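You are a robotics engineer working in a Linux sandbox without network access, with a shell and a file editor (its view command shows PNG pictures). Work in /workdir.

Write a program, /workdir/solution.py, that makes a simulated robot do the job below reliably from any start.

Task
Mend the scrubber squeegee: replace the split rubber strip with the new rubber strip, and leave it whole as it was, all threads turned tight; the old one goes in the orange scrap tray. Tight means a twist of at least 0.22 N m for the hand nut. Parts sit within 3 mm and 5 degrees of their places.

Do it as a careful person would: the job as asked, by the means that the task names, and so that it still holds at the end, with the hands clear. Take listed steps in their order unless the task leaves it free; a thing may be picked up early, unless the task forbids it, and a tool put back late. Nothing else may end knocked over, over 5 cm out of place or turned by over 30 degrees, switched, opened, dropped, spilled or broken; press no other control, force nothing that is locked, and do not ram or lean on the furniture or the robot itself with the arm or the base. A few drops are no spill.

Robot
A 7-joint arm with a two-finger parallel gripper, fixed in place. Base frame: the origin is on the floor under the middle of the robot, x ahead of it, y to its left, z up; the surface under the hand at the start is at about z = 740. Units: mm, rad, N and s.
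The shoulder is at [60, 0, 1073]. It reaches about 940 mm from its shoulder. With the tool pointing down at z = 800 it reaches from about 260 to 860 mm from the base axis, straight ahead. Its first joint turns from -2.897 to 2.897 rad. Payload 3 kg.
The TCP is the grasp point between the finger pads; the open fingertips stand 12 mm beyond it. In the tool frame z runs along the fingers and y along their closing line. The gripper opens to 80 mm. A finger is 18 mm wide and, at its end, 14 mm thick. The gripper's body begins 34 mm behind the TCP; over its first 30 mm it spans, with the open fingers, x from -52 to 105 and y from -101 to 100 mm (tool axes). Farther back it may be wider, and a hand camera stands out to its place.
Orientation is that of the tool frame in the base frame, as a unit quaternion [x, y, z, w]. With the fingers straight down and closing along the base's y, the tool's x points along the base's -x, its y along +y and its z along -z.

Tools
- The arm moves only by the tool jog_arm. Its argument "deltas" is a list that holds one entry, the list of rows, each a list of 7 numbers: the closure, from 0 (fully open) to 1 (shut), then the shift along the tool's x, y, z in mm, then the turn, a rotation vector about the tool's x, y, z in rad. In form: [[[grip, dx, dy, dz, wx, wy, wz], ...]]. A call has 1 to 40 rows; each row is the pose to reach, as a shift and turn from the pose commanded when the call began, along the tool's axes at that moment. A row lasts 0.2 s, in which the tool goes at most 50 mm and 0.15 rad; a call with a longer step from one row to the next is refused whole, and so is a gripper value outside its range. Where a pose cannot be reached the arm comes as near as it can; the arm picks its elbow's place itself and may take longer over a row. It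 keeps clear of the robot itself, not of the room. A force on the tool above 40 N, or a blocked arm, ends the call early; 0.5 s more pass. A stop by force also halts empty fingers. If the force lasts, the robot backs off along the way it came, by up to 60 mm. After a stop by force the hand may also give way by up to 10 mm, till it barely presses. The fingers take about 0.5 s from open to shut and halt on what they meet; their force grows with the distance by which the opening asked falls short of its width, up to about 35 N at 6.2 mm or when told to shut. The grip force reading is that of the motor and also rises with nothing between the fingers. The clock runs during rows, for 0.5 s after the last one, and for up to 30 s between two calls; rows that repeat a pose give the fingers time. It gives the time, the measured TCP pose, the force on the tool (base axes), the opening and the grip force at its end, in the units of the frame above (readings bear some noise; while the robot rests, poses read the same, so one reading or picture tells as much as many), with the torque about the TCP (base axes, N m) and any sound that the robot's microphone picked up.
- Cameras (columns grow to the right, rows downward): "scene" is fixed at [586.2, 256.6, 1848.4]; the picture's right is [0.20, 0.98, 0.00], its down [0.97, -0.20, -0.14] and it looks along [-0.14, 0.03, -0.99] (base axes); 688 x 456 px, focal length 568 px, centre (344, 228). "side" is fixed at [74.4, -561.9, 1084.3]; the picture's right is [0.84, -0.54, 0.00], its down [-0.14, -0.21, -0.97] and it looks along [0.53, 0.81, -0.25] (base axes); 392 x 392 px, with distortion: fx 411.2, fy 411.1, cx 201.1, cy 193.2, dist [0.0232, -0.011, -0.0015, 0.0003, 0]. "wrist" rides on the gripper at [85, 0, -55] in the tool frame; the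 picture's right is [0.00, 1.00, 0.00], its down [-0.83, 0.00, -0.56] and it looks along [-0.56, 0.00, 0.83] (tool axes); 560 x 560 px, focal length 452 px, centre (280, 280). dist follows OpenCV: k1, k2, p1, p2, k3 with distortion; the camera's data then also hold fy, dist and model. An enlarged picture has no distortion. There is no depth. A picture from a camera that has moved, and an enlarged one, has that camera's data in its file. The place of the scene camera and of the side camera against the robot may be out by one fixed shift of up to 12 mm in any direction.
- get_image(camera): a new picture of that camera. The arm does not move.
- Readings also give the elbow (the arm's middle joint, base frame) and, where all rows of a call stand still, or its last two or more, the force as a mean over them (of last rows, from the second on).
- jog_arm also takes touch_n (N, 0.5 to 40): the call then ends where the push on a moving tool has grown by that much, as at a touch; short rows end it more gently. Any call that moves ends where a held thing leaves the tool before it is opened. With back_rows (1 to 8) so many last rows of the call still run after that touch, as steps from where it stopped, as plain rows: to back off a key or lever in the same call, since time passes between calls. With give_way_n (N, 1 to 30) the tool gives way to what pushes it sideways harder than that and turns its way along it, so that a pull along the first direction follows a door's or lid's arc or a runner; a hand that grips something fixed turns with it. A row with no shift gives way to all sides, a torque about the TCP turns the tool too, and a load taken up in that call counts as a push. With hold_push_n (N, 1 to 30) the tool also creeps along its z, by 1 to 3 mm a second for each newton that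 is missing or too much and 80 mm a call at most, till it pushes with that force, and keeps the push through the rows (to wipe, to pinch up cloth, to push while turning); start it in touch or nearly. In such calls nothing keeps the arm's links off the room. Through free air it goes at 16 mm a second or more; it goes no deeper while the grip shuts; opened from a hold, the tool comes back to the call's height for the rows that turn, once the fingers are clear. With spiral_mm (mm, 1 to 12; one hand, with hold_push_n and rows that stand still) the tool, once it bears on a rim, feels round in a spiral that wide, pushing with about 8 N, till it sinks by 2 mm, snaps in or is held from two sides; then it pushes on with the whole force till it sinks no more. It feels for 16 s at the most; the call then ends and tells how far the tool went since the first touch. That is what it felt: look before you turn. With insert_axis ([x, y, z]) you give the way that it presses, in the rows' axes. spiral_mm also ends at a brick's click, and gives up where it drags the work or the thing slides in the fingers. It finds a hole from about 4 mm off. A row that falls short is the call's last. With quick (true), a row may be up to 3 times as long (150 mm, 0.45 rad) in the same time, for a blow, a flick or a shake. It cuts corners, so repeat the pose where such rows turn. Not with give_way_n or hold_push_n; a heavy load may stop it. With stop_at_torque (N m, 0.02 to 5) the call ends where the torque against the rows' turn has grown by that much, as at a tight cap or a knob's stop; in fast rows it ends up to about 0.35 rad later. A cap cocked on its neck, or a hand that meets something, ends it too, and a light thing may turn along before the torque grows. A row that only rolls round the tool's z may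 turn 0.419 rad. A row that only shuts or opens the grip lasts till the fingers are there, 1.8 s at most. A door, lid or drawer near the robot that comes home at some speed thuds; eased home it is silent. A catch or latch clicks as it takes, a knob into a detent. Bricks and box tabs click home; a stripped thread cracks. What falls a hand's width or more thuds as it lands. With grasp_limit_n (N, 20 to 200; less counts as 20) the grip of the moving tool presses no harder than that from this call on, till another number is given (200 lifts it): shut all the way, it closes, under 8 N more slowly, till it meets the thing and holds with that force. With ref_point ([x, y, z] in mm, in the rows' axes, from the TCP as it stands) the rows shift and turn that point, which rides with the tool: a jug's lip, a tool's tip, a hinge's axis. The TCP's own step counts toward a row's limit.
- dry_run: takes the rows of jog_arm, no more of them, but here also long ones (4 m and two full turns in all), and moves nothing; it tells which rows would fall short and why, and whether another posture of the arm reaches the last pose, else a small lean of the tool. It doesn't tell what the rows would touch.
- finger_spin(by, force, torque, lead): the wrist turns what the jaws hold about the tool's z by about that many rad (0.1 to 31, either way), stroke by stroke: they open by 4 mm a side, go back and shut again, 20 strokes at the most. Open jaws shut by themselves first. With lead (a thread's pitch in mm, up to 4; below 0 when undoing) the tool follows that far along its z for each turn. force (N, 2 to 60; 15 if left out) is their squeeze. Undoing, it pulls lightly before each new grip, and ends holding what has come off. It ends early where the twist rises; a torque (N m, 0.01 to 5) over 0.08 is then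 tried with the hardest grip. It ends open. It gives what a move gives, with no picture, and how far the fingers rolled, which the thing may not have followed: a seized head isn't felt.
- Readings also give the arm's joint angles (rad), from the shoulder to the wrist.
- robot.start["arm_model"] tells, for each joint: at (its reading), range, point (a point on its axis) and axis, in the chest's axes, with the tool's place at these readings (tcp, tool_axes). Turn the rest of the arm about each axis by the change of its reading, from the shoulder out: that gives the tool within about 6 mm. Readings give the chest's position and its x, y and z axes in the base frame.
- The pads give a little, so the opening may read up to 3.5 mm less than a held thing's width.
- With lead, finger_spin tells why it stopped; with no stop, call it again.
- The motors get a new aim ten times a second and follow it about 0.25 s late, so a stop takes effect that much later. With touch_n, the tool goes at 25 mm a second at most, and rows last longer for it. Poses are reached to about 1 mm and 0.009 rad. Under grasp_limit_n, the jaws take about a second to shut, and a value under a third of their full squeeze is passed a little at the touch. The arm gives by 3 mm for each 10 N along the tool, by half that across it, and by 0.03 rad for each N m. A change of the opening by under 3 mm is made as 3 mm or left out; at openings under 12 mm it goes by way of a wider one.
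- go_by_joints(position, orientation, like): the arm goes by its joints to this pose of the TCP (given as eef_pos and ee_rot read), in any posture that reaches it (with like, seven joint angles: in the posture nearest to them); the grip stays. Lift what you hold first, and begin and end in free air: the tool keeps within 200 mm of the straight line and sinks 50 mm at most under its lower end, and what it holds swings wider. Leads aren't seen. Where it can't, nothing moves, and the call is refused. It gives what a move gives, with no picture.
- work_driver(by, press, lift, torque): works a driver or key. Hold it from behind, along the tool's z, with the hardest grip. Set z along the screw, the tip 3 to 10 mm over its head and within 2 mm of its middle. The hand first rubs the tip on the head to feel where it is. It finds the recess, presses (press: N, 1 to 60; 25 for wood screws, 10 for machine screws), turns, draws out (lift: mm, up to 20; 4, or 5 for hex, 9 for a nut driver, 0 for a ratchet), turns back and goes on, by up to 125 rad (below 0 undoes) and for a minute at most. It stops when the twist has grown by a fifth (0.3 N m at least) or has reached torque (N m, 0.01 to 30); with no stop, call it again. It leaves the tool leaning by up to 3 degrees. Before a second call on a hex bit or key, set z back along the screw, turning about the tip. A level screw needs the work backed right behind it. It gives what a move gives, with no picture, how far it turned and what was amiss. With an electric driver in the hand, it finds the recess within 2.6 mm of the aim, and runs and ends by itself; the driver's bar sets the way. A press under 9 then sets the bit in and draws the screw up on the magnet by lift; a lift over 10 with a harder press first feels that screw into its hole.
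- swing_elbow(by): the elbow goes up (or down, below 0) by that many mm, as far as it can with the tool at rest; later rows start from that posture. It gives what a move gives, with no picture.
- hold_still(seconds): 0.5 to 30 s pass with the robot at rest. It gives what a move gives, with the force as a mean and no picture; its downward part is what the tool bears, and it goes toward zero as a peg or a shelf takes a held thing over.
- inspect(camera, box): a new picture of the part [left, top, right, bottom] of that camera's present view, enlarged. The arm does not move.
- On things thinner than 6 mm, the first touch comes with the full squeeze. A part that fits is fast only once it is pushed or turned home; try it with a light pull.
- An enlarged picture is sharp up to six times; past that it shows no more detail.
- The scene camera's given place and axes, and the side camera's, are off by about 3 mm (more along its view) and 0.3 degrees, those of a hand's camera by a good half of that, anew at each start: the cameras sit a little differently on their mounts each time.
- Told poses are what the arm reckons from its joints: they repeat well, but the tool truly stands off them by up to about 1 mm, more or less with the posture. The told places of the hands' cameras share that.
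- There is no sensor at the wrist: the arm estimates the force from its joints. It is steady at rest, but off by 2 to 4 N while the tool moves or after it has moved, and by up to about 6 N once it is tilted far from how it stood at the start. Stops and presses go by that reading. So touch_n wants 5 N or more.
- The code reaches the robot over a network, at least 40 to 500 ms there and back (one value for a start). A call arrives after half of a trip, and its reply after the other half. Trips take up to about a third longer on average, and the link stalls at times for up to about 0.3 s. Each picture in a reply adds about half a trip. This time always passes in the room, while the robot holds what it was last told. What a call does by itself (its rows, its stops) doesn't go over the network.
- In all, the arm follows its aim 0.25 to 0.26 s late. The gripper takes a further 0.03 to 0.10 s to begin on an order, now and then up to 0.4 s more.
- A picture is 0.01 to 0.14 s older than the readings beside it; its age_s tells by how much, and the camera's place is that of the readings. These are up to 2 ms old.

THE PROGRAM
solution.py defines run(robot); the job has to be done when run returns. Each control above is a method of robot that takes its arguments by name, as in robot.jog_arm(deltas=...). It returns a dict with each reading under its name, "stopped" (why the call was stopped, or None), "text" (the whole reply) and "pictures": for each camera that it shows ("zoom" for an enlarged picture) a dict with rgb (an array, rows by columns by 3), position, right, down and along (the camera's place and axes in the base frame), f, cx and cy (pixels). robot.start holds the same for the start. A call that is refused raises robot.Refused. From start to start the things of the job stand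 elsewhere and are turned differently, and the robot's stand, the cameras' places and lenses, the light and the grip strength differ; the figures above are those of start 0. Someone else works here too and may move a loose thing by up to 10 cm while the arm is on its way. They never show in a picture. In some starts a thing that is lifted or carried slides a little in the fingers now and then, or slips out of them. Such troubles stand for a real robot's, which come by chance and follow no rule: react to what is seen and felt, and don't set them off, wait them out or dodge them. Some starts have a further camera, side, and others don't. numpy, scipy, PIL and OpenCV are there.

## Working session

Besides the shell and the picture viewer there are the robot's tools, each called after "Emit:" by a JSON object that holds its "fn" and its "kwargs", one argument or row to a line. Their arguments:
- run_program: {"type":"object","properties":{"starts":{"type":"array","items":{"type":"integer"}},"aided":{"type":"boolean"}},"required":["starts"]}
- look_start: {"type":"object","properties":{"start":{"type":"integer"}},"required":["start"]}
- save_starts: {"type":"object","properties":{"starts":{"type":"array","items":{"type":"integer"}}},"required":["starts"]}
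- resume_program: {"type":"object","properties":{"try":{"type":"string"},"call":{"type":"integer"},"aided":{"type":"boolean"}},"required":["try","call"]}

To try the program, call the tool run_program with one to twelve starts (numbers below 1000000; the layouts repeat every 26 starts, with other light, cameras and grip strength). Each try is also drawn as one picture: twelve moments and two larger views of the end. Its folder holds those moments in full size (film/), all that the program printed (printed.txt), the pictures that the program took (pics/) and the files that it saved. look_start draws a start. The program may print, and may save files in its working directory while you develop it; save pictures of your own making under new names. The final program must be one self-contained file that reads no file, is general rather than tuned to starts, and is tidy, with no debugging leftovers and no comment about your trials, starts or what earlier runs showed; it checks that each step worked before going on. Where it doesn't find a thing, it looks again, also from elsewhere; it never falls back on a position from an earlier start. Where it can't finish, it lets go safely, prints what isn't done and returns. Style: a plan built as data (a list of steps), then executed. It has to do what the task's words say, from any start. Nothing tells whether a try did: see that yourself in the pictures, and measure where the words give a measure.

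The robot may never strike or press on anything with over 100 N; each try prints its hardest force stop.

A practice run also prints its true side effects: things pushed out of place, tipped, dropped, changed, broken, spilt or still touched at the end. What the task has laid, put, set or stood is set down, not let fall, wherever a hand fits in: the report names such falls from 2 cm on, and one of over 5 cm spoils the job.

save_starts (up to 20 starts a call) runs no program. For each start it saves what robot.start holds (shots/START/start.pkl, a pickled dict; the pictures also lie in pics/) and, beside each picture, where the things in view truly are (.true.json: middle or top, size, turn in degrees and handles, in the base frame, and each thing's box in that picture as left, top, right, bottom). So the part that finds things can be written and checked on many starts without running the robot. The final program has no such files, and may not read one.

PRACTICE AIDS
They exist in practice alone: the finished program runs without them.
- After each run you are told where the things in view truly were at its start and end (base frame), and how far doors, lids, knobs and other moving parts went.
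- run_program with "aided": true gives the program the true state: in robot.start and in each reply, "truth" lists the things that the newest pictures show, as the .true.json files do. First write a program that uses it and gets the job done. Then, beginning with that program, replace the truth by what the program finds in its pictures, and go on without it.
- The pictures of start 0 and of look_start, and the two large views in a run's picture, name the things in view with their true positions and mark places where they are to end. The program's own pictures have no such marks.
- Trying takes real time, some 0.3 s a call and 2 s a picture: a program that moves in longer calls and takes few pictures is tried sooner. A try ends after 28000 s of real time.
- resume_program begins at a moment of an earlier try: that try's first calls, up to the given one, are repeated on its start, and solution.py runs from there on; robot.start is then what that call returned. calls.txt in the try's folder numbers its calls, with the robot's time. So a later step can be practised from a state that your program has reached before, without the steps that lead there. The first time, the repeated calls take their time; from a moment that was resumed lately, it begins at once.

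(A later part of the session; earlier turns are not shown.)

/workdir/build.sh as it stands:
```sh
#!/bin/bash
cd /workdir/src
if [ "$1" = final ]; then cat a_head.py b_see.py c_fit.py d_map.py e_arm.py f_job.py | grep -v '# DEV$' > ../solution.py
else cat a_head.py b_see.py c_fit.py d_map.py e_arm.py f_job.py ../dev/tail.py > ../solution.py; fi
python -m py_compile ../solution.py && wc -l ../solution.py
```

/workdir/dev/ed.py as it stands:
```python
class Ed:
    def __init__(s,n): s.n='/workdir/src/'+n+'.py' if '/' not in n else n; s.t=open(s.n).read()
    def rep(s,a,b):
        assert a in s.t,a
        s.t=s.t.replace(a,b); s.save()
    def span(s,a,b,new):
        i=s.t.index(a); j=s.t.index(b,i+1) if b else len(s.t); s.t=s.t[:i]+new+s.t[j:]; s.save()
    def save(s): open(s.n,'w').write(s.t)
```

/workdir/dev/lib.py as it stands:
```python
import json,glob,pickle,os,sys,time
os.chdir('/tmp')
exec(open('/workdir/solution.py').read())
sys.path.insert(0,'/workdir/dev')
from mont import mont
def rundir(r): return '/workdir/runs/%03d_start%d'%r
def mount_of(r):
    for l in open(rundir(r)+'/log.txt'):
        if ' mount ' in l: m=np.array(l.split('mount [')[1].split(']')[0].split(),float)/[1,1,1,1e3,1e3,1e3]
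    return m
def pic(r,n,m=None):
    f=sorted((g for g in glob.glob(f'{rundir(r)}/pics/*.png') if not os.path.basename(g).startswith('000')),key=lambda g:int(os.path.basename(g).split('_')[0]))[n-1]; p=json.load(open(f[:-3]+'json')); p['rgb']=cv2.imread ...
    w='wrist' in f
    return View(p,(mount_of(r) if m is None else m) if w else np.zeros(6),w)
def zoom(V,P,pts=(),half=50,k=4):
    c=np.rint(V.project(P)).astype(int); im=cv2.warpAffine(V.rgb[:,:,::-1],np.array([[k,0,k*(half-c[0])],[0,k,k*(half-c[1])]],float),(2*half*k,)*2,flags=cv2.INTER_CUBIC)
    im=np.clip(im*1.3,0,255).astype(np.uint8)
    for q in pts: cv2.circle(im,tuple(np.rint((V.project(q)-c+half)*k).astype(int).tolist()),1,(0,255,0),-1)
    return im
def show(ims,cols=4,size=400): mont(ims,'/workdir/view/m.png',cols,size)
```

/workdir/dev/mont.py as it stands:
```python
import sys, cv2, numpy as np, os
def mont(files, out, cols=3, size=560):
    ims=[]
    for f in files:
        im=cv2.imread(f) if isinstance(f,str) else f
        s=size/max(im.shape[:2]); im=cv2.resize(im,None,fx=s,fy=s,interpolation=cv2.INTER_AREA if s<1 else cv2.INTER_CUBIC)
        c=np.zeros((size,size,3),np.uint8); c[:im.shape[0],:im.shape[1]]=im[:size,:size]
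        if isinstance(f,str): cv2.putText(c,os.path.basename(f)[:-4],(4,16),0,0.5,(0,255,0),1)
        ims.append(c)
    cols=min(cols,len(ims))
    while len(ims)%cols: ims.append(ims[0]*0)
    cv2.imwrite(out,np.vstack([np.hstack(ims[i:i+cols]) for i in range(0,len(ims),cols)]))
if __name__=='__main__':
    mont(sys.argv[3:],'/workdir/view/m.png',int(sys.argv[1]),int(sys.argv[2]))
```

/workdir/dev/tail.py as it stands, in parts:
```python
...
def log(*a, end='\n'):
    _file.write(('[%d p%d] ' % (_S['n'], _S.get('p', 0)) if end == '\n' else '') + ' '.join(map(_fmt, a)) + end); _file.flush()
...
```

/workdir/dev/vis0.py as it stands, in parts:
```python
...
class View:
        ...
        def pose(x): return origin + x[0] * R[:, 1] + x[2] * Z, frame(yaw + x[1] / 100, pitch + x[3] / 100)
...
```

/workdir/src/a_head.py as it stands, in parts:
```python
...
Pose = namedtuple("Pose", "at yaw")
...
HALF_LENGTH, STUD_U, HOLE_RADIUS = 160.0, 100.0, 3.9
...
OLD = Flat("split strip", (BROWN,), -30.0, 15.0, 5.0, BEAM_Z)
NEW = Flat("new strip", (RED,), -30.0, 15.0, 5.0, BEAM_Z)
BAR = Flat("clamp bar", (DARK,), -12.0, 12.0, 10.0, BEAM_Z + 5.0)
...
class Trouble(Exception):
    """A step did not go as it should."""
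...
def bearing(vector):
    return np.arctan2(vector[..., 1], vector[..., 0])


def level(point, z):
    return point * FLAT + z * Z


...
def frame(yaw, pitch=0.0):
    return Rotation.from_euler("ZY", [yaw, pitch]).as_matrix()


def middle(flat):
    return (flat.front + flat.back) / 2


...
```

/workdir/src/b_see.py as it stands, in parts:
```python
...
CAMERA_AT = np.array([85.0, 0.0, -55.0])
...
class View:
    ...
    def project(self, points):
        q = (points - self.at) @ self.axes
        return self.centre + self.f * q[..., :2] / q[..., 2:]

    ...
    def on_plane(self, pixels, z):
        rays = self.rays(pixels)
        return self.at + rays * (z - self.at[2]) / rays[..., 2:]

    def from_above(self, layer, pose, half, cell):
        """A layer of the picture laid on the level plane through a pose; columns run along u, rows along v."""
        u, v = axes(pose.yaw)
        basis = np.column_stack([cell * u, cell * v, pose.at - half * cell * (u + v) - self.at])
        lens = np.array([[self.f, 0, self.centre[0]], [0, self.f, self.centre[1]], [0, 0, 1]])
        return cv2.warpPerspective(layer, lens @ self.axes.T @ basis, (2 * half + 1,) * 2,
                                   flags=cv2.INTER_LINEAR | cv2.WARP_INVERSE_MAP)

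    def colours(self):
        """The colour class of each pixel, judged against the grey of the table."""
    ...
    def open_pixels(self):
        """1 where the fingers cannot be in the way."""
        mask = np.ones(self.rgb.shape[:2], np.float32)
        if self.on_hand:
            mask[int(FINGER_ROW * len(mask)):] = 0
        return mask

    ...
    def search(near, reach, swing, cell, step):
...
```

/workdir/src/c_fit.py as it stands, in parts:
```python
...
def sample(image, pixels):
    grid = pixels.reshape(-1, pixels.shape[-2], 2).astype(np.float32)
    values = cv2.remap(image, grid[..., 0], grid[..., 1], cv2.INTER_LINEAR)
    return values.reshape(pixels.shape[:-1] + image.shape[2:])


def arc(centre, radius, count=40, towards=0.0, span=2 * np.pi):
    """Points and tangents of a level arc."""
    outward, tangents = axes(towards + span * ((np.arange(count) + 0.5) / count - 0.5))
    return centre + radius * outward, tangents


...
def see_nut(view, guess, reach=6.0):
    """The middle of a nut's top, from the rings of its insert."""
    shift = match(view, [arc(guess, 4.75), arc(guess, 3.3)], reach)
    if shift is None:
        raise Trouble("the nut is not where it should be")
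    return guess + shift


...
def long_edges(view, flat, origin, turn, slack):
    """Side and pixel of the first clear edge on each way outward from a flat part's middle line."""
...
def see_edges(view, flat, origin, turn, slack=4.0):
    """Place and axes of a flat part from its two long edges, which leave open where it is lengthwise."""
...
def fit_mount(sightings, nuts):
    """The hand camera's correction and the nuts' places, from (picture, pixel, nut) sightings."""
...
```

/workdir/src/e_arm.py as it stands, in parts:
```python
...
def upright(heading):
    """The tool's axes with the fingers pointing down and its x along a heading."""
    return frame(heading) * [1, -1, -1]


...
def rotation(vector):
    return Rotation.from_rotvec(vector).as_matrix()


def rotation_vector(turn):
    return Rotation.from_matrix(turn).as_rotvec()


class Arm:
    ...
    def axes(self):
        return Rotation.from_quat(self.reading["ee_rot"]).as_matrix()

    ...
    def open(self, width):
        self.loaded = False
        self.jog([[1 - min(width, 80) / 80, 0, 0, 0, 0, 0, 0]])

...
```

View /workdir/view/m.png

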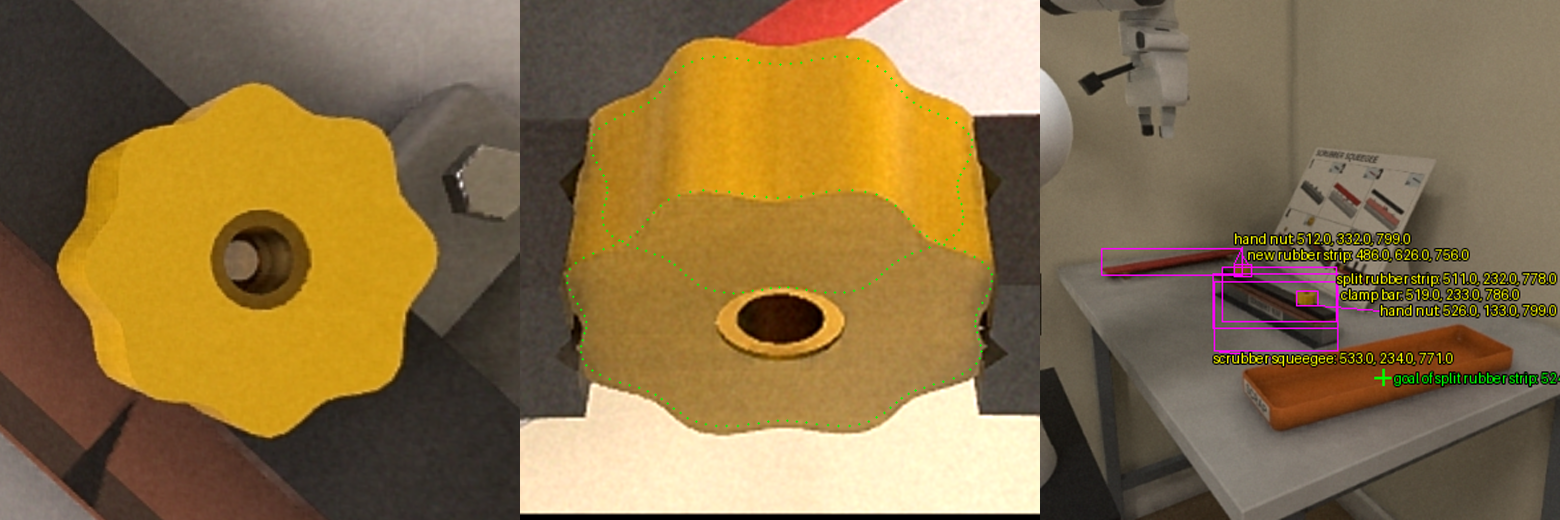

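```bash
cd /workdir/src && PYTHONPATH=../dev python - <<'E'
from ed import Ed
e=Ed('c_fit')
e.span('def match(view, curves, reach):','def see_nut(','''def edge_fit(view, points, tangents, blur):
    """How well each set of curve points, with its tangents, lies on edges of a view; blur is in mm."""
    scale = view.f / np.linalg.norm(points[0, 0] - view.at)
    soft = cv2.GaussianBlur(np.sqrt(view.rgb), (0, 0), max(0.8, blur * scale))
    pixels = view.project(points)
    along = view.project(points + 0.1 * tangents) - pixels
    along /= np.linalg.norm(along, axis=-1, keepdims=True)
    gx, gy = (sample(cv2.Scharr(soft, -1, *order, scale=1 / 32), pixels) for order in ((1, 0), (0, 1)))
    across = np.linalg.norm(gx * along[..., 1:] - gy * along[..., :1], axis=-1)
    lengthwise = np.linalg.norm(gx * along[..., :1] + gy * along[..., 1:], axis=-1)
    return np.sqrt(np.maximum(across - lengthwise, 0)).mean(-1)


def lattice(steps, counts):
    """All mixes of up to so many steps, either way, in each of some dimensions."""
    return steps * np.mgrid[tuple(slice(-n, n + 1) for n in counts)].reshape(len(counts), -1).T


def match(view, curves, reach):
    """The level shift that lays curves best on the edges of a view; None where none stands out."""
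    points, tangents = (np.vstack(part) for part in zip(*curves))
    shifts = lattice(0.3, (int(reach / 0.3), int(reach / 0.3), 0))
    scores = edge_fit(view, points + shifts[:, None], tangents, 0.2)
    match.last = (scores.max(), scores.max() / max(np.median(scores), 1e-6))  # DEV
    if scores.max() <= max(0.3, 3.5 * np.median(scores)):
        return None
    shifts = shifts[scores.argmax()] + lattice(0.04, (10, 10, 0))
    return shifts[edge_fit(view, points + shifts[:, None], tangents, 0.0).argmax()]


''')
e.rep('''def see_stud(''','''def knob(depth, towards, span):
    """Points and tangents on a nut's eight lobes, this far under its top."""
    angles = towards + span * np.linspace(-0.5, 0.5, 24)
    here, beside = ((KNOB[0] - KNOB[1] * np.cos(8 * a))[:, None] * axes(a)[0] - depth * Z for a in (angles, angles + 0.001))
    return here, (beside - here) / 0.016


KNOB = [15.9, 1.0, 14.0]


def see_held_nut(view):
    """Place and axes of the nut in the fingers, where it may have slid and tipped."""
    curves = [arc(0, 4.75, 20), arc(0, 3.3, 16), knob(0, 0, 2.4), knob(0, np.pi, 2.4), knob(KNOB[2], 0, 2.4)]
    points, tangents = (np.vstack(part) for part in zip(*curves))
    sight = -CAMERA_AT / np.linalg.norm(CAMERA_AT)
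    ways, fit = np.array([np.cross(sight, [0, 1, 0]), [0, 1, 0], sight]), np.zeros(4)
    for steps, counts in (((0.6, 0, 2.0, 0.07), (18, 0, 5, 7)), ((0.2, 0.2, 0.6, 0.02), (3, 2, 4, 3)), ((0.05, 0.05, 0.15, 0.006), (3, 2, 4, 3))):
        fits = fit + lattice(steps, counts)
        places = view.tool_at + fits[:, :3] @ ways @ view.tool_axes.T
        turns = view.tool_axes @ Rotation.from_euler("y", fits[:, 3:]).as_matrix() * [1, -1, -1]
        scores = edge_fit(view, places[:, None] + points @ turns.swapaxes(1, 2), tangents @ turns.swapaxes(1, 2), 0.7 * steps[0])
        best = scores.argmax()
        fit = fits[best]
        match.last = getattr(match, 'last', ())[-2:] + (scores.max(),)  # DEV
    if scores[best] < 0.4:
        raise Trouble("the nut in the fingers is not to be made out")
    return places[best], turns[best]


def see_stud(''')
e.span('def long_edges(','def see_edges(','''def long_edges(view, flat, origin, turn, slack):
    """Side and pixel of the first clear edge on each way outward from a flat part's middle line."""
    stations = np.arange(-150.0, 151.0, 2.0)
    stations = stations[np.abs(np.abs(stations) - STUD_U) > 8, None, None, None] + np.linspace(-1, 1, 9)[:, None, None]
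    outward = (flat.back - flat.front) / 2 + np.arange(-slack, slack, 0.1)
    soft, free = cv2.GaussianBlur(np.sqrt(view.rgb), (0, 0), 0.8), view.open_pixels()
    found = []
    for side in (-1, 1):
        pixels = view.project(origin + stations * turn[:, 0] + (middle(flat) + side * outward)[:, None] * turn[:, 1])
        pixels = pixels[(sample(free, pixels) > 0.99).all((1, 2))]
        if not len(pixels):
            continue
        slopes = np.linalg.norm(gaussian_filter1d(sample(soft, pixels).mean(1), 1.5, axis=1, order=1), axis=-1)
        for line, slope in zip(pixels.mean(1), slopes):
            inner, least = slope[1:-1], max(0.02, 4 * np.median(slopes), 0.35 * slope.max())
            peaks = np.flatnonzero((inner >= slope[:-2]) & (inner > slope[2:]) & (inner > least))
            if len(peaks):
                found.append((side, *line[peaks[0] + 1]))
    return np.array(found).reshape(-1, 3)


''')
E
cd .. && ./build.sh && cat > dev/t18.py <<'E'
exec(open('/workdir/dev/lib.py').read())
import re
def held(pat,runs):
    for r in runs:
        for l in open(rundir(r)+'/log.txt'):
            m=re.match(r'\[(\d+) p(\d+)\] +held (.*?) \[(.*?)\] \[(.*?)\]',l)
            if m and re.search(pat,m[3]): yield r,int(m[2]),m[3],np.array(m[4].split(),float),np.array(m[5].split(),float)
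E
cat > dev/t17.py <<'E'
exec(open('/workdir/dev/t18.py').read())
runs=[(17,s) for s in (0,1,3,4,5,6,7,8)]
L=[h for h in held('nut',runs)]
first=[h for i,h in enumerate(L) if i==0 or h[1]>L[i-1][1]+3 or h[0]!=L[i-1][0]][::2]
from scipy.optimize import minimize
Vs=[(pic(h[0],h[1]),h[3]) for h in first]
def sc(k):
    KNOB[:]=k; t=0
    for V,off in Vs:
        curves=[knob(0,0,2.4),knob(0,np.pi,2.4),knob(KNOB[2],0,2.4)]
        P,T=(np.vstack(p) for p in zip(*curves)); R=V.tool_axes*[1,-1,-1]
        t+=edge_fit(V,(V.tool_at+V.tool_axes@(off+[0,0,k[3]])+P@R.T)[None],T@R.T,0.15)[0]
    return -t/len(Vs)
r=minimize(sc,[15.9,1.0,14.0,0.1],method='Nelder-Mead',options=dict(maxfev=150,initial_simplex=np.array([15.9,1,14,0.1])+np.vstack([np.zeros(4),0.3*np.eye(4)]))); print(r.x,r.fun)
KNOB[:]=r.x
for h in first:
    V=pic(h[0],h[1]); t=time.time(); at,R=see_held_nut(V); o=(at-V.tool_at)@V.tool_axes
    print(h[0],h[1],h[3],o-h[3],np.degrees(rotation_vector(V.tool_axes.T@R@upright(0))),np.array(match.last),'%.1f'%(time.time()-t))
for n in (26,27,28):
    V=pic((17,6),n); at,R=see_held_nut(V);print((at-V.tool_at)@V.tool_axes,np.degrees(rotation_vector(V.tool_axes.T@R@upright(0))),np.array(match.last))
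E
python dev/t17.py
```

```text
1207 ../solution.py
[15.91  0.99 14.18 -0.45] -0.9042220593076339
(17, 0) 18 [-1.74 -0.04 -3.86] [ 0.23 -0.01 -0.22] [-0.   -1.49 -0.  ] [0.67 0.92 0.94] 0.3
(17, 0) 67 [ 0.96 -0.06 -3.56] [-1.48  0.01  0.74] [ 0.   -0.46 -0.  ] [0.61 0.82 0.83] 0.2
(17, 1) 20 [ 1.09 -0.05 -4.08] [-1.47 -0.05  0.46] [-0.   -0.34 -0.  ] [0.71 0.92 0.94] 0.2
(17, 1) 69 [-0.32 -0.13 -3.78] [-1.54 -0.12  0.63] [ 0.  -0.8 -0. ] [0.68 0.83 0.85] 0.2
(17, 3) 18 [-1.6  -0.26 -3.28] [ 0.09  0.01 -0.15] [-0.   -1.15 -0.  ] [0.77 1.07 1.1 ] 0.2
(17, 4) 18 [-2.57  0.02 -3.4 ] [ 0.46  0.03 -0.42] [ 0.  -0.8  0. ] [0.75 0.99 0.99] 0.2
(17, 4) 66 [ 0.66  0.04 -4.02] [-0.67 -0.04  0.04] [-0.   -0.34 -0.  ] [0.66 0.87 0.88] 0.2
(17, 5) 18 [-0.48  0.11 -4.27] [-1.15  0.04  0.56] [-0.   -1.95  0.  ] [0.77 1.08 1.11] 0.2
(17, 6) 18 [-0.95 -0.45 -3.63] [-0.15  0.   -0.  ] [ 0.   -1.15  0.  ] [0.72 1.12 1.13] 0.2
(17, 7) 26 [-1.   -0.08 -3.51] [-0.61 -0.02  0.2 ] [-0.  -0.8 -0. ] [0.81 1.07 1.08] 0.2
(17, 7) 79 [-0.21 -0.09 -3.18] [-0.32 -0.01  0.07] [-0.   -0.11  0.  ] [0.63 0.76 0.79] 0.2
(17, 8) 26 [-0.28 -0.04 -4.25] [-1.01 -0.01  0.5 ] [ 0.   -1.15 -0.  ] [0.77 1.12 1.14] 0.2
(17, 8) 97 [ 0.38  0.05 -4.09] [-0.98 -0.05  0.31] [-0.   -0.34  0.  ] [0.73 0.88 0.89] 0.2
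(17, 8) 127 [ 1.25  0.05 -3.  ] [-1.92 -0.1   1.05] [0. 0. 0.] [0.67 0.86 0.87] 0.2
[-1.32 -0.5   9.55] [ 0.   -1.03 -0.  ] [0.68 1.   1.01]
[-12.37  -0.05  -0.99] [ 0.   28.53 -0.  ] [0.71 0.97 0.98]
[-9.47 -0.5  -2.21] [ 0.   29.22  0.  ] [0.74 1.04 1.04]
```

```bash
cd /workdir && cat > dev/t17.py <<'E'
exec(open('/workdir/dev/t18.py').read())
KNOB[:]=[15.9,1,14.2]
ims=[]
for n in (26,27):
  V=pic((17,6),n)
  for off in ([-1.32,-0.3,9.55],):
    at=V.tool_at+V.tool_axes@np.array(off); R=V.tool_axes*[1,-1,-1]
    P=np.vstack([c[0] for c in [arc(0, 4.75, 20), arc(0, 3.3, 16), knob(0, 0, 2.4), knob(0, np.pi, 2.4), knob(KNOB[2], 0, 2.4)]])
    ims.append(zoom(V,at-5*Z,at+P@R.T,100,3))
  at,R=see_held_nut(V); ims.append(zoom(V,at-5*Z,at+P@R.T,100,3))
show(ims,4,400)
E
python dev/t17.py
```

```text
(no output)
```

View /workdir/view/m.png

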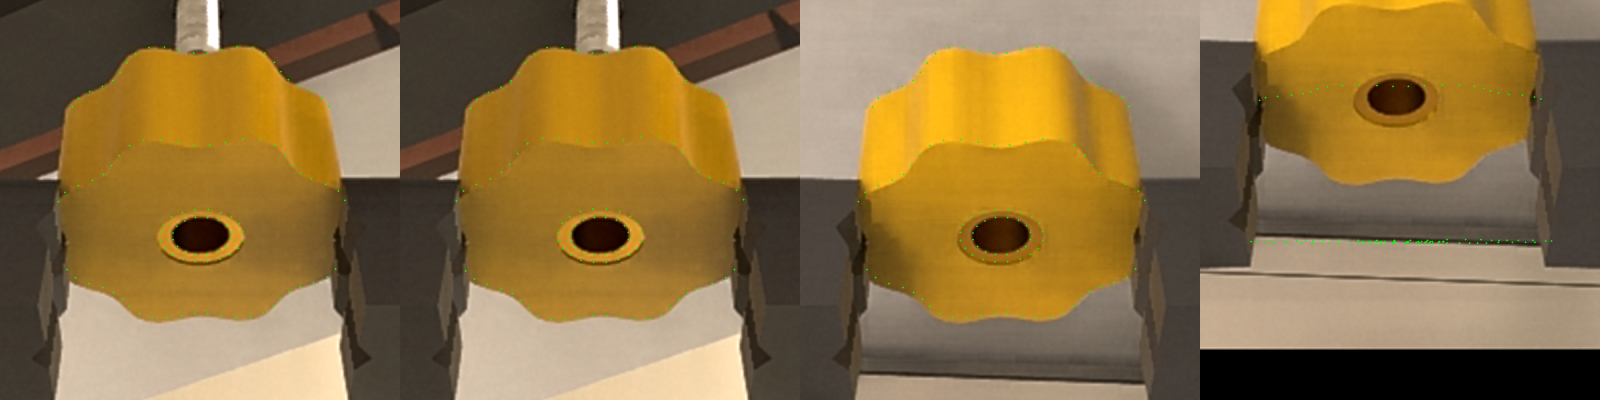

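```bash
cd /workdir/src && PYTHONPATH=../dev python - <<'E'
from ed import Ed
e=Ed('c_fit')
e.span('def edge_fit(','def see_stud(','''def match(view, curves, reach, ways=np.eye(3)[:2]):
    """The shift, along two ways, that lays curves best on the edges of a view; None where none stands out."""
    points, tangents = (np.vstack(part) for part in zip(*curves))
    along = view.project(points + 0.01 * tangents) - view.project(points)
    along /= np.linalg.norm(along, axis=1, keepdims=True)
    scale = view.f / np.linalg.norm(points.mean(0) - view.at)
    shift = np.zeros(3)
    for step, n in ((0.3, int(reach / 0.3)), (0.04, 10)):
        soft = cv2.GaussianBlur(np.sqrt(view.rgb), (0, 0), max(0.8, 0.7 * step * scale))
        shifts = shift + step * np.mgrid[-n:n + 1, -n:n + 1].reshape(2, -1).T @ ways
        pixels = view.project(points + shifts[:, None])
        gx, gy = (sample(cv2.Scharr(soft, -1, *order, scale=1 / 32), pixels) for order in ((1, 0), (0, 1)))
        across = np.linalg.norm(gx * along[:, 1:] - gy * along[:, :1], axis=-1)
        lengthwise = np.linalg.norm(gx * along[:, :1] + gy * along[:, 1:], axis=-1)
        score = np.sqrt(np.maximum(across - lengthwise, 0)).mean(1)
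        shift = shifts[score.argmax()]
        if step == 0.3:  # DEV
            match.last = (score.max(), score.max() / max(np.median(score), 1e-6))  # DEV
        if step == 0.3 and score.max() <= max(0.3, 3.5 * np.median(score)):
            return None
    return shift


def see_nut(view, guess, reach=6.0, ways=np.eye(3)[:2]):
    """The middle of a nut's top, from the rings of its insert."""
    shift = match(view, [arc(guess, 4.75), arc(guess, 3.3)], reach, ways)
    if shift is None:
        raise Trouble("the nut is not where it should be")
    return guess + shift


''')
e.span('def see_edges(','def fit_mount(','''def see_edges(view, flat, origin, turn, slack=5.0):
    """Place and axes of a flat part from its two long edges, which leave open where it is lengthwise."""
    yaw, pitch = bearing(turn[:, 0]), -np.arcsin(turn[2, 0])
    for room in (slack, 3.0, 2.0):
        edges = long_edges(view, flat, origin, frame(yaw, pitch), room)
        sides, rays = edges[:, 0], view.rays(edges[:, 1:])
        wanted = np.where(sides < 0, flat.front, flat.back)

        def moved(x):
            return origin + x[0] * axes(yaw)[1] + x[1] * Z, yaw + x[2] / 100, pitch + x[3] / 100

        def misfit(x):
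            at, *angles = moved(x)
            eye, sight = (view.at - at) @ frame(*angles), rays @ frame(*angles)
            depth = np.where((eye[1] - wanted) * sides > 0, -flat.thick, 0)
            return np.r_[eye[1] + sight[:, 1] * (depth - eye[2]) / sight[:, 2] - wanted, 0.01 * x]

        x = least_squares(misfit, np.zeros(4), loss="soft_l1", f_scale=0.2).x
        x = least_squares(misfit, x, loss="cauchy", f_scale=0.1).x
        close = np.abs(misfit(x)[:-4]) < 0.35
        origin, yaw, pitch = moved(x)
    see_edges.last = [(close[sides == side].sum(), (sides == side).sum()) for side in (-1, 1)]  # DEV
    if min(close[sides == side].sum() for side in (-1, 1)) < 10:
        raise Trouble(f"the edges of the {flat.name} are not where they should be")
    return origin, frame(yaw, pitch)


def see_hole(view, flat, origin, turn):
    """The place of a flat part, set right lengthwise by the hole at its leading end."""
    hole = origin + STUD_U * turn[:, 0]
    lower_rim = arc(hole - flat.thick * Z, HOLE_RADIUS, 12, bearing(hole - view.at), 2.0)
    shift = match(view, [arc(hole, HOLE_RADIUS), lower_rim], 12.0, turn.T[:2])
    if shift is None or abs(shift @ turn[:, 1]) > 1.2:
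        raise Trouble(f"the hole of the {flat.name} is not where it should be")
    return origin + (shift @ turn[:, 0]) * turn[:, 0]


''')
E
cd .. && ./build.sh && cat > dev/t17.py <<'E'
exec(open('/workdir/dev/t18.py').read())
runs=[(17,s) for s in (0,1,3,4,5,6,7,8)]
out={}
for r,n,name,off,rv in held('strip|bar',runs):
    if (r,n)==((17,5),73): off,rv=np.array([-39.16,-0.12,2.76]),np.array([0,-0.08,0.18])
    V=pic(r,n); flat={f.name:f for f in (OLD,NEW,BAR)}[name]
    at=V.tool_at+V.tool_axes@off; turn=V.tool_axes@rotation(np.radians(rv))@upright(0).T
    for dz,dp in ((0,0),(-5,0),(4,0.08)):
      try:
        a,t=see_edges(V,flat,at+dz*Z,turn@frame(0,dp)); a=see_hole(V,flat,a,t)
        d=np.r_[(a+100*t[:,0]-at-100*turn[:,0])@turn,np.degrees(rotation_vector(turn.T@t))[1:]]
      except Trouble as e: print(r,n,name,dz,e); continue
      out.setdefault((name,dz),[]).append(d)
      if np.abs(d).max()>0.7: print(r,n,name,dz,d,np.ravel(see_edges.last))
for k,v in out.items(): print(k,len(v),np.mean(v,0),np.std(v,0))
for r,n,name,off,rv in list(held('nut',runs))[::4]+[((17,6),n,'',np.array([-1.3,0,-4]),0) for n in (26,27,28)]:
    V=pic(r,n)
    try: a=see_nut(V,V.tool_at+V.tool_axes@(off*[1,0,0]+[0,0,2]),11,V.tool_axes.T[1:]); d=(a-V.tool_at)@V.tool_axes-off
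    except Trouble as e: d=np.full(3,np.nan)
    if not np.abs(d).max()<0.2 or match.last[1]<5: print(r,n,d,np.array(match.last))
E
python dev/t17.py; grep -h 'survey' runs/017_*/log.txt | awk '{k=$4" "$5; v=$NF; if(!(k in m)||v<m[k])m[k]=v; s[k]+=v;n[k]++} END{for(k in m) if(n[k]>5) print k,m[k],s[k]/n[k]}'; grep -h 'survey squeegee' runs/017_*/log.txt | awk '{print $NF}' | sort -n | head -8 | tr '\n' ' '
```

```text
1171 ../solution.py
(17, 0) 36 split strip 0 the edges of the split strip are not where they should be
(17, 0) 36 split strip -5 the hole of the split strip is not where it should be
(17, 0) 36 split strip 4 the hole of the split strip is not where it should be
(17, 0) 38 split strip 0 the hole of the split strip is not where it should be
(17, 0) 38 split strip -5 the hole of the split strip is not where it should be
(17, 0) 38 split strip 4 the hole of the split strip is not where it should be
(17, 1) 38 split strip -5 the hole of the split strip is not where it should be
(17, 1) 38 split strip 4 the hole of the split strip is not where it should be
(17, 1) 40 split strip 0 the hole of the split strip is not where it should be
(17, 1) 40 split strip -5 the hole of the split strip is not where it should be
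(17, 1) 40 split strip 4 the hole of the split strip is not where it should be
(17, 3) 36 split strip -5 the hole of the split strip is not where it should be
(17, 3) 36 split strip 4 the hole of the split strip is not where it should be
(17, 4) 36 split strip 0 the edges of the split strip are not where they should be
(17, 4) 36 split strip -5 the hole of the split strip is not where it should be
(17, 4) 36 split strip 4 the hole of the split strip is not where it should be
(17, 4) 38 split strip 0 the hole of the split strip is not where it should be
(17, 4) 38 split strip -5 the hole of the split strip is not where it should be
(17, 4) 38 split strip 4 the hole of the split strip is not where it should be
(17, 5) 36 split strip -5 the hole of the split strip is not where it should be
(17, 5) 36 split strip 4 the hole of the split strip is not where it should be
(17, 5) 38 split strip 0 the hole of the split strip is not where it should be
(17, 5) 38 split strip -5 the hole of the split strip is not where it should be
(17, 5) 38 split strip 4 the hole of the split strip is not where it should be
(17, 7) 36 split strip 0 the edges of the split strip are not where they should be
(17, 7) 36 split strip -5 the hole of the split strip is not where it should be
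(17, 7) 36 split strip 4 the hole of the split strip is not where it should be
(17, 7) 38 split strip 0 the hole of the split strip is not where it should be
(17, 7) 38 split strip -5 the hole of the split strip is not where it should be
(17, 7) 38 split strip 4 the hole of the split strip is not where it should be
(17, 8) 36 split strip -5 the hole of the split strip is not where it should be
(17, 8) 36 split strip 4 the hole of the split strip is not where it should be
(17, 8) 38 split strip 0 the hole of the split strip is not where it should be
(17, 8) 38 split strip -5 the hole of the split strip is not where it should be
(17, 8) 38 split strip 4 the hole of the split strip is not where it should be
('clamp bar', 0) 44 [ 0.    0.    0.    0.01 -0.  ] [0.02 0.01 0.02 0.07 0.02]
('clamp bar', -5) 44 [ 0.   -0.    0.01  0.01 -0.  ] [0.04 0.01 0.07 0.15 0.03]
('clamp bar', 4) 44 [ 0.    0.    0.01 -0.   -0.  ] [0.03 0.01 0.05 0.12 0.02]
('new strip', 0) 34 [ 0.  0. -0. -0.  0.] [0.02 0.   0.01 0.03 0.01]
('new strip', -5) 34 [0.01 0.01 0.   0.   0.01] [0.03 0.02 0.03 0.07 0.03]
('new strip', 4) 34 [ 0.    0.01  0.   -0.    0.01] [0.02 0.01 0.02 0.04 0.03]
('split strip', 0) 4 [-0.01  0.01 -0.01 -0.   -0.  ] [0.02 0.   0.   0.   0.  ]
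(17, 6) 26 [-0.   -0.42 13.62] [ 1.35 11.2 ]
(17, 6) 27 [ 0.   -0.46 13.66] [1.03 6.7 ]
(17, 6) 28 [-0.   -0.42 13.66] [1.04 6.72]
Refused: it 0 6.56875
second hand 0.79 0.835333
squeegee [ 0.37 0.83037
clamp bar 0.67 0.7872
scrap tray 0.21 0.700676
first hand 0.78 0.849375
new strip 0.91 0.935
0.37 0.37 0.54 0.55 0.55 0.56 0.59 0.67 
```

```bash
cd /workdir && cat > dev/t17.py <<'E'
exec(open('/workdir/dev/t18.py').read())
runs=[(17,s) for s in (0,1,3,4,5,7,8)]; ims=[]
for r,n,name,off,rv in list(held('split',runs))[::2]:
    V=pic(r,n); at=V.tool_at+V.tool_axes@off; turn=V.tool_axes@rotation(np.radians(rv))@upright(0).T
    e=long_edges(V,OLD,at,turn,8); q=(V.on_plane(e[:,1:],at[2])-at)@turn
    print(r,n,[np.percentile(q[e[:,0]==s,1],[10,50,90]) for s in(-1,1)])
    ims.append(V.rgb[:,:,::-1].astype(np.uint8))
show(ims[:4],4,380)
E
python dev/t17.py; for s in 0 1 3 4 5 6 7 8; do echo -n "$s: "; grep -h 'survey squeegee' runs/017_start$s/log.txt | awk '{print $NF}' | tr '\n' ' '; echo; done
```

```text
(17, 0) 36 [array([-24.79, -24.76, -24.69]), array([14.59, 14.69, 14.74])]
(17, 1) 38 [array([-25.06, -25.03, -25.01]), array([15.17, 15.2 , 15.29])]
(17, 3) 36 [array([-24.89, -24.89, -24.78]), array([14.97, 14.98, 14.98])]
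(17, 4) 38 [array([-25.3 , -25.27, -25.25]), array([15.09, 15.1 , 15.13])]
(17, 5) 38 [array([-25.19, -25.18, -25.18]), array([14.98, 14.98, 14.99])]
(17, 7) 38 [array([-25.34, -25.33, -25.21]), array([14.89, 14.9 , 14.91])]
(17, 8) 38 [array([-25.31, -25.31, -25.31]), array([15.01, 15.01, 15.01])]
0: 0.81 0.81 0.85 0.89 0.94 0.82 0.92 0.80 0.76 0.73 
1: 0.86 0.86 0.90 0.92 0.93 0.69 0.91 0.89 0.86 0.84 
3: 0.86 0.86 0.89 0.92 0.92 0.55 0.54 0.55 
4: 0.85 0.85 0.88 0.92 0.93 0.59 0.91 0.90 0.87 0.83 
5: 0.84 0.84 0.87 0.91 0.93 0.37 0.37 0.92 
6: 0.77 0.78 0.81 
7: 0.84 0.84 0.87 0.89 0.92 0.56 0.91 0.88 0.86 0.84 
8: 0.87 0.87 0.89 0.92 0.92 0.67 0.91 0.90 0.90 0.87 0.87 0.87 0.88 0.85 0.83 
```

View /workdir/view/m.png

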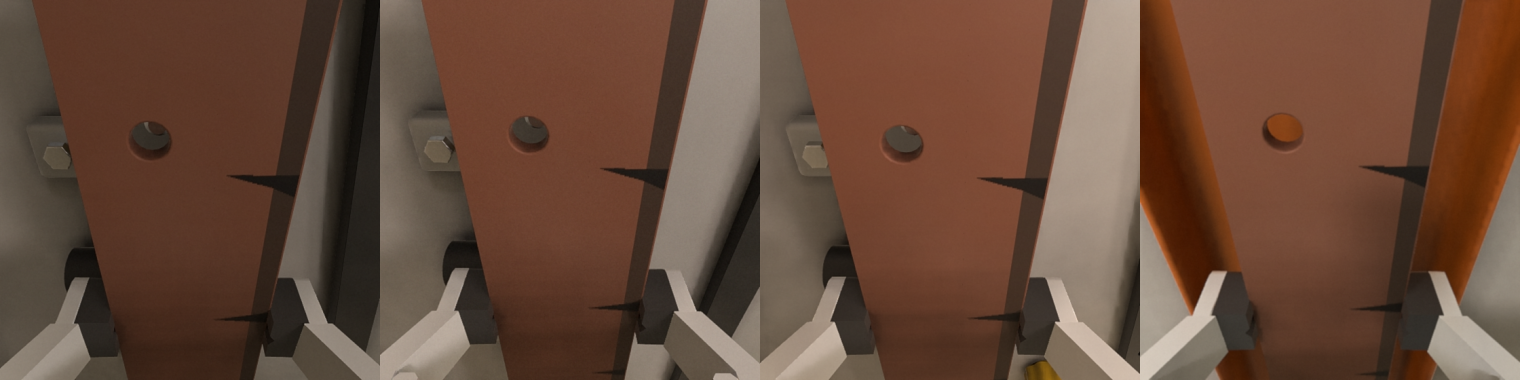

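```bash
cd /workdir && cat > dev/t17.py <<'E'
exec(open('/workdir/dev/t18.py').read())
ims=[]
pal=np.array([[200,200,200],[0,0,255],[0,255,255],[0,140,255],[40,70,120],[30,30,30]],np.uint8)
for s in (0,1,3,4,5,7):
    L=[l for l in open(rundir((17,s))+'/log.txt') if 'survey squeegee' in l]
    m=re.match(r'\[(\d+) p(\d+)\] +survey squeegee \[(.*?)\] (\S+)',L[5]); m0=re.match(r'\[(\d+) p(\d+)\] +survey squeegee \[(.*?)\] (\S+)',L[4])
    V=pic((17,s),int(m[2])); pose=Pose(level(np.array(m0[3].split(),float),760),np.radians(float(m0[4])))
    a=V.from_above(V.rgb,pose,200,1.0)[120:290,:,::-1].astype(np.uint8); b=V.from_above(pal[V.colours()],pose,200,1.0)[120:290]
    ims.append(np.vstack([a,b,np.zeros((61,401,3),np.uint8)])); print(s,L[5].strip(),m0[3],m0[4],((V.at-pose.at)@frame(pose.yaw)))
show(ims,3,460)
E
python dev/t17.py
```

```text
0 [195 p40]   survey squeegee [516.58 235.59 740. ] -85.37 0.82 519.62 234.99 740.  -85.38 [ -16.18   68.1  1088.4 ]
1 [203 p42]   survey squeegee [ 448.61 -282.41 740. ] -132.30 0.69  449.43 -281.97 740.  -132.36 [-177.28 -222.73  997.  ]
3 [184 p37]   survey squeegee [210.26 691.37 740. ] -32.02 0.55 209.64 691.83 740.  -33.75 [-235.84 -245.42  986.4 ]
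4 [203 p40]   survey squeegee [450.56 332.63 740. ] -104.46 0.59 450.86 332.71 740.  -105.39 [   7.43 -246.63 1099.5 ]
5 [202 p40]   survey squeegee [ 74.85 498.37 740. ] -58.16 0.37 146.72 507.97 740.  -58.18 [ 183.68 -379.5  1366.2 ]
7 [197 p40]   survey squeegee [266.82 659.87 740. ] -32.63 0.56 266.43 661.23 740.  -32.70 [ 140.25 -392.7  1037.4 ]
```

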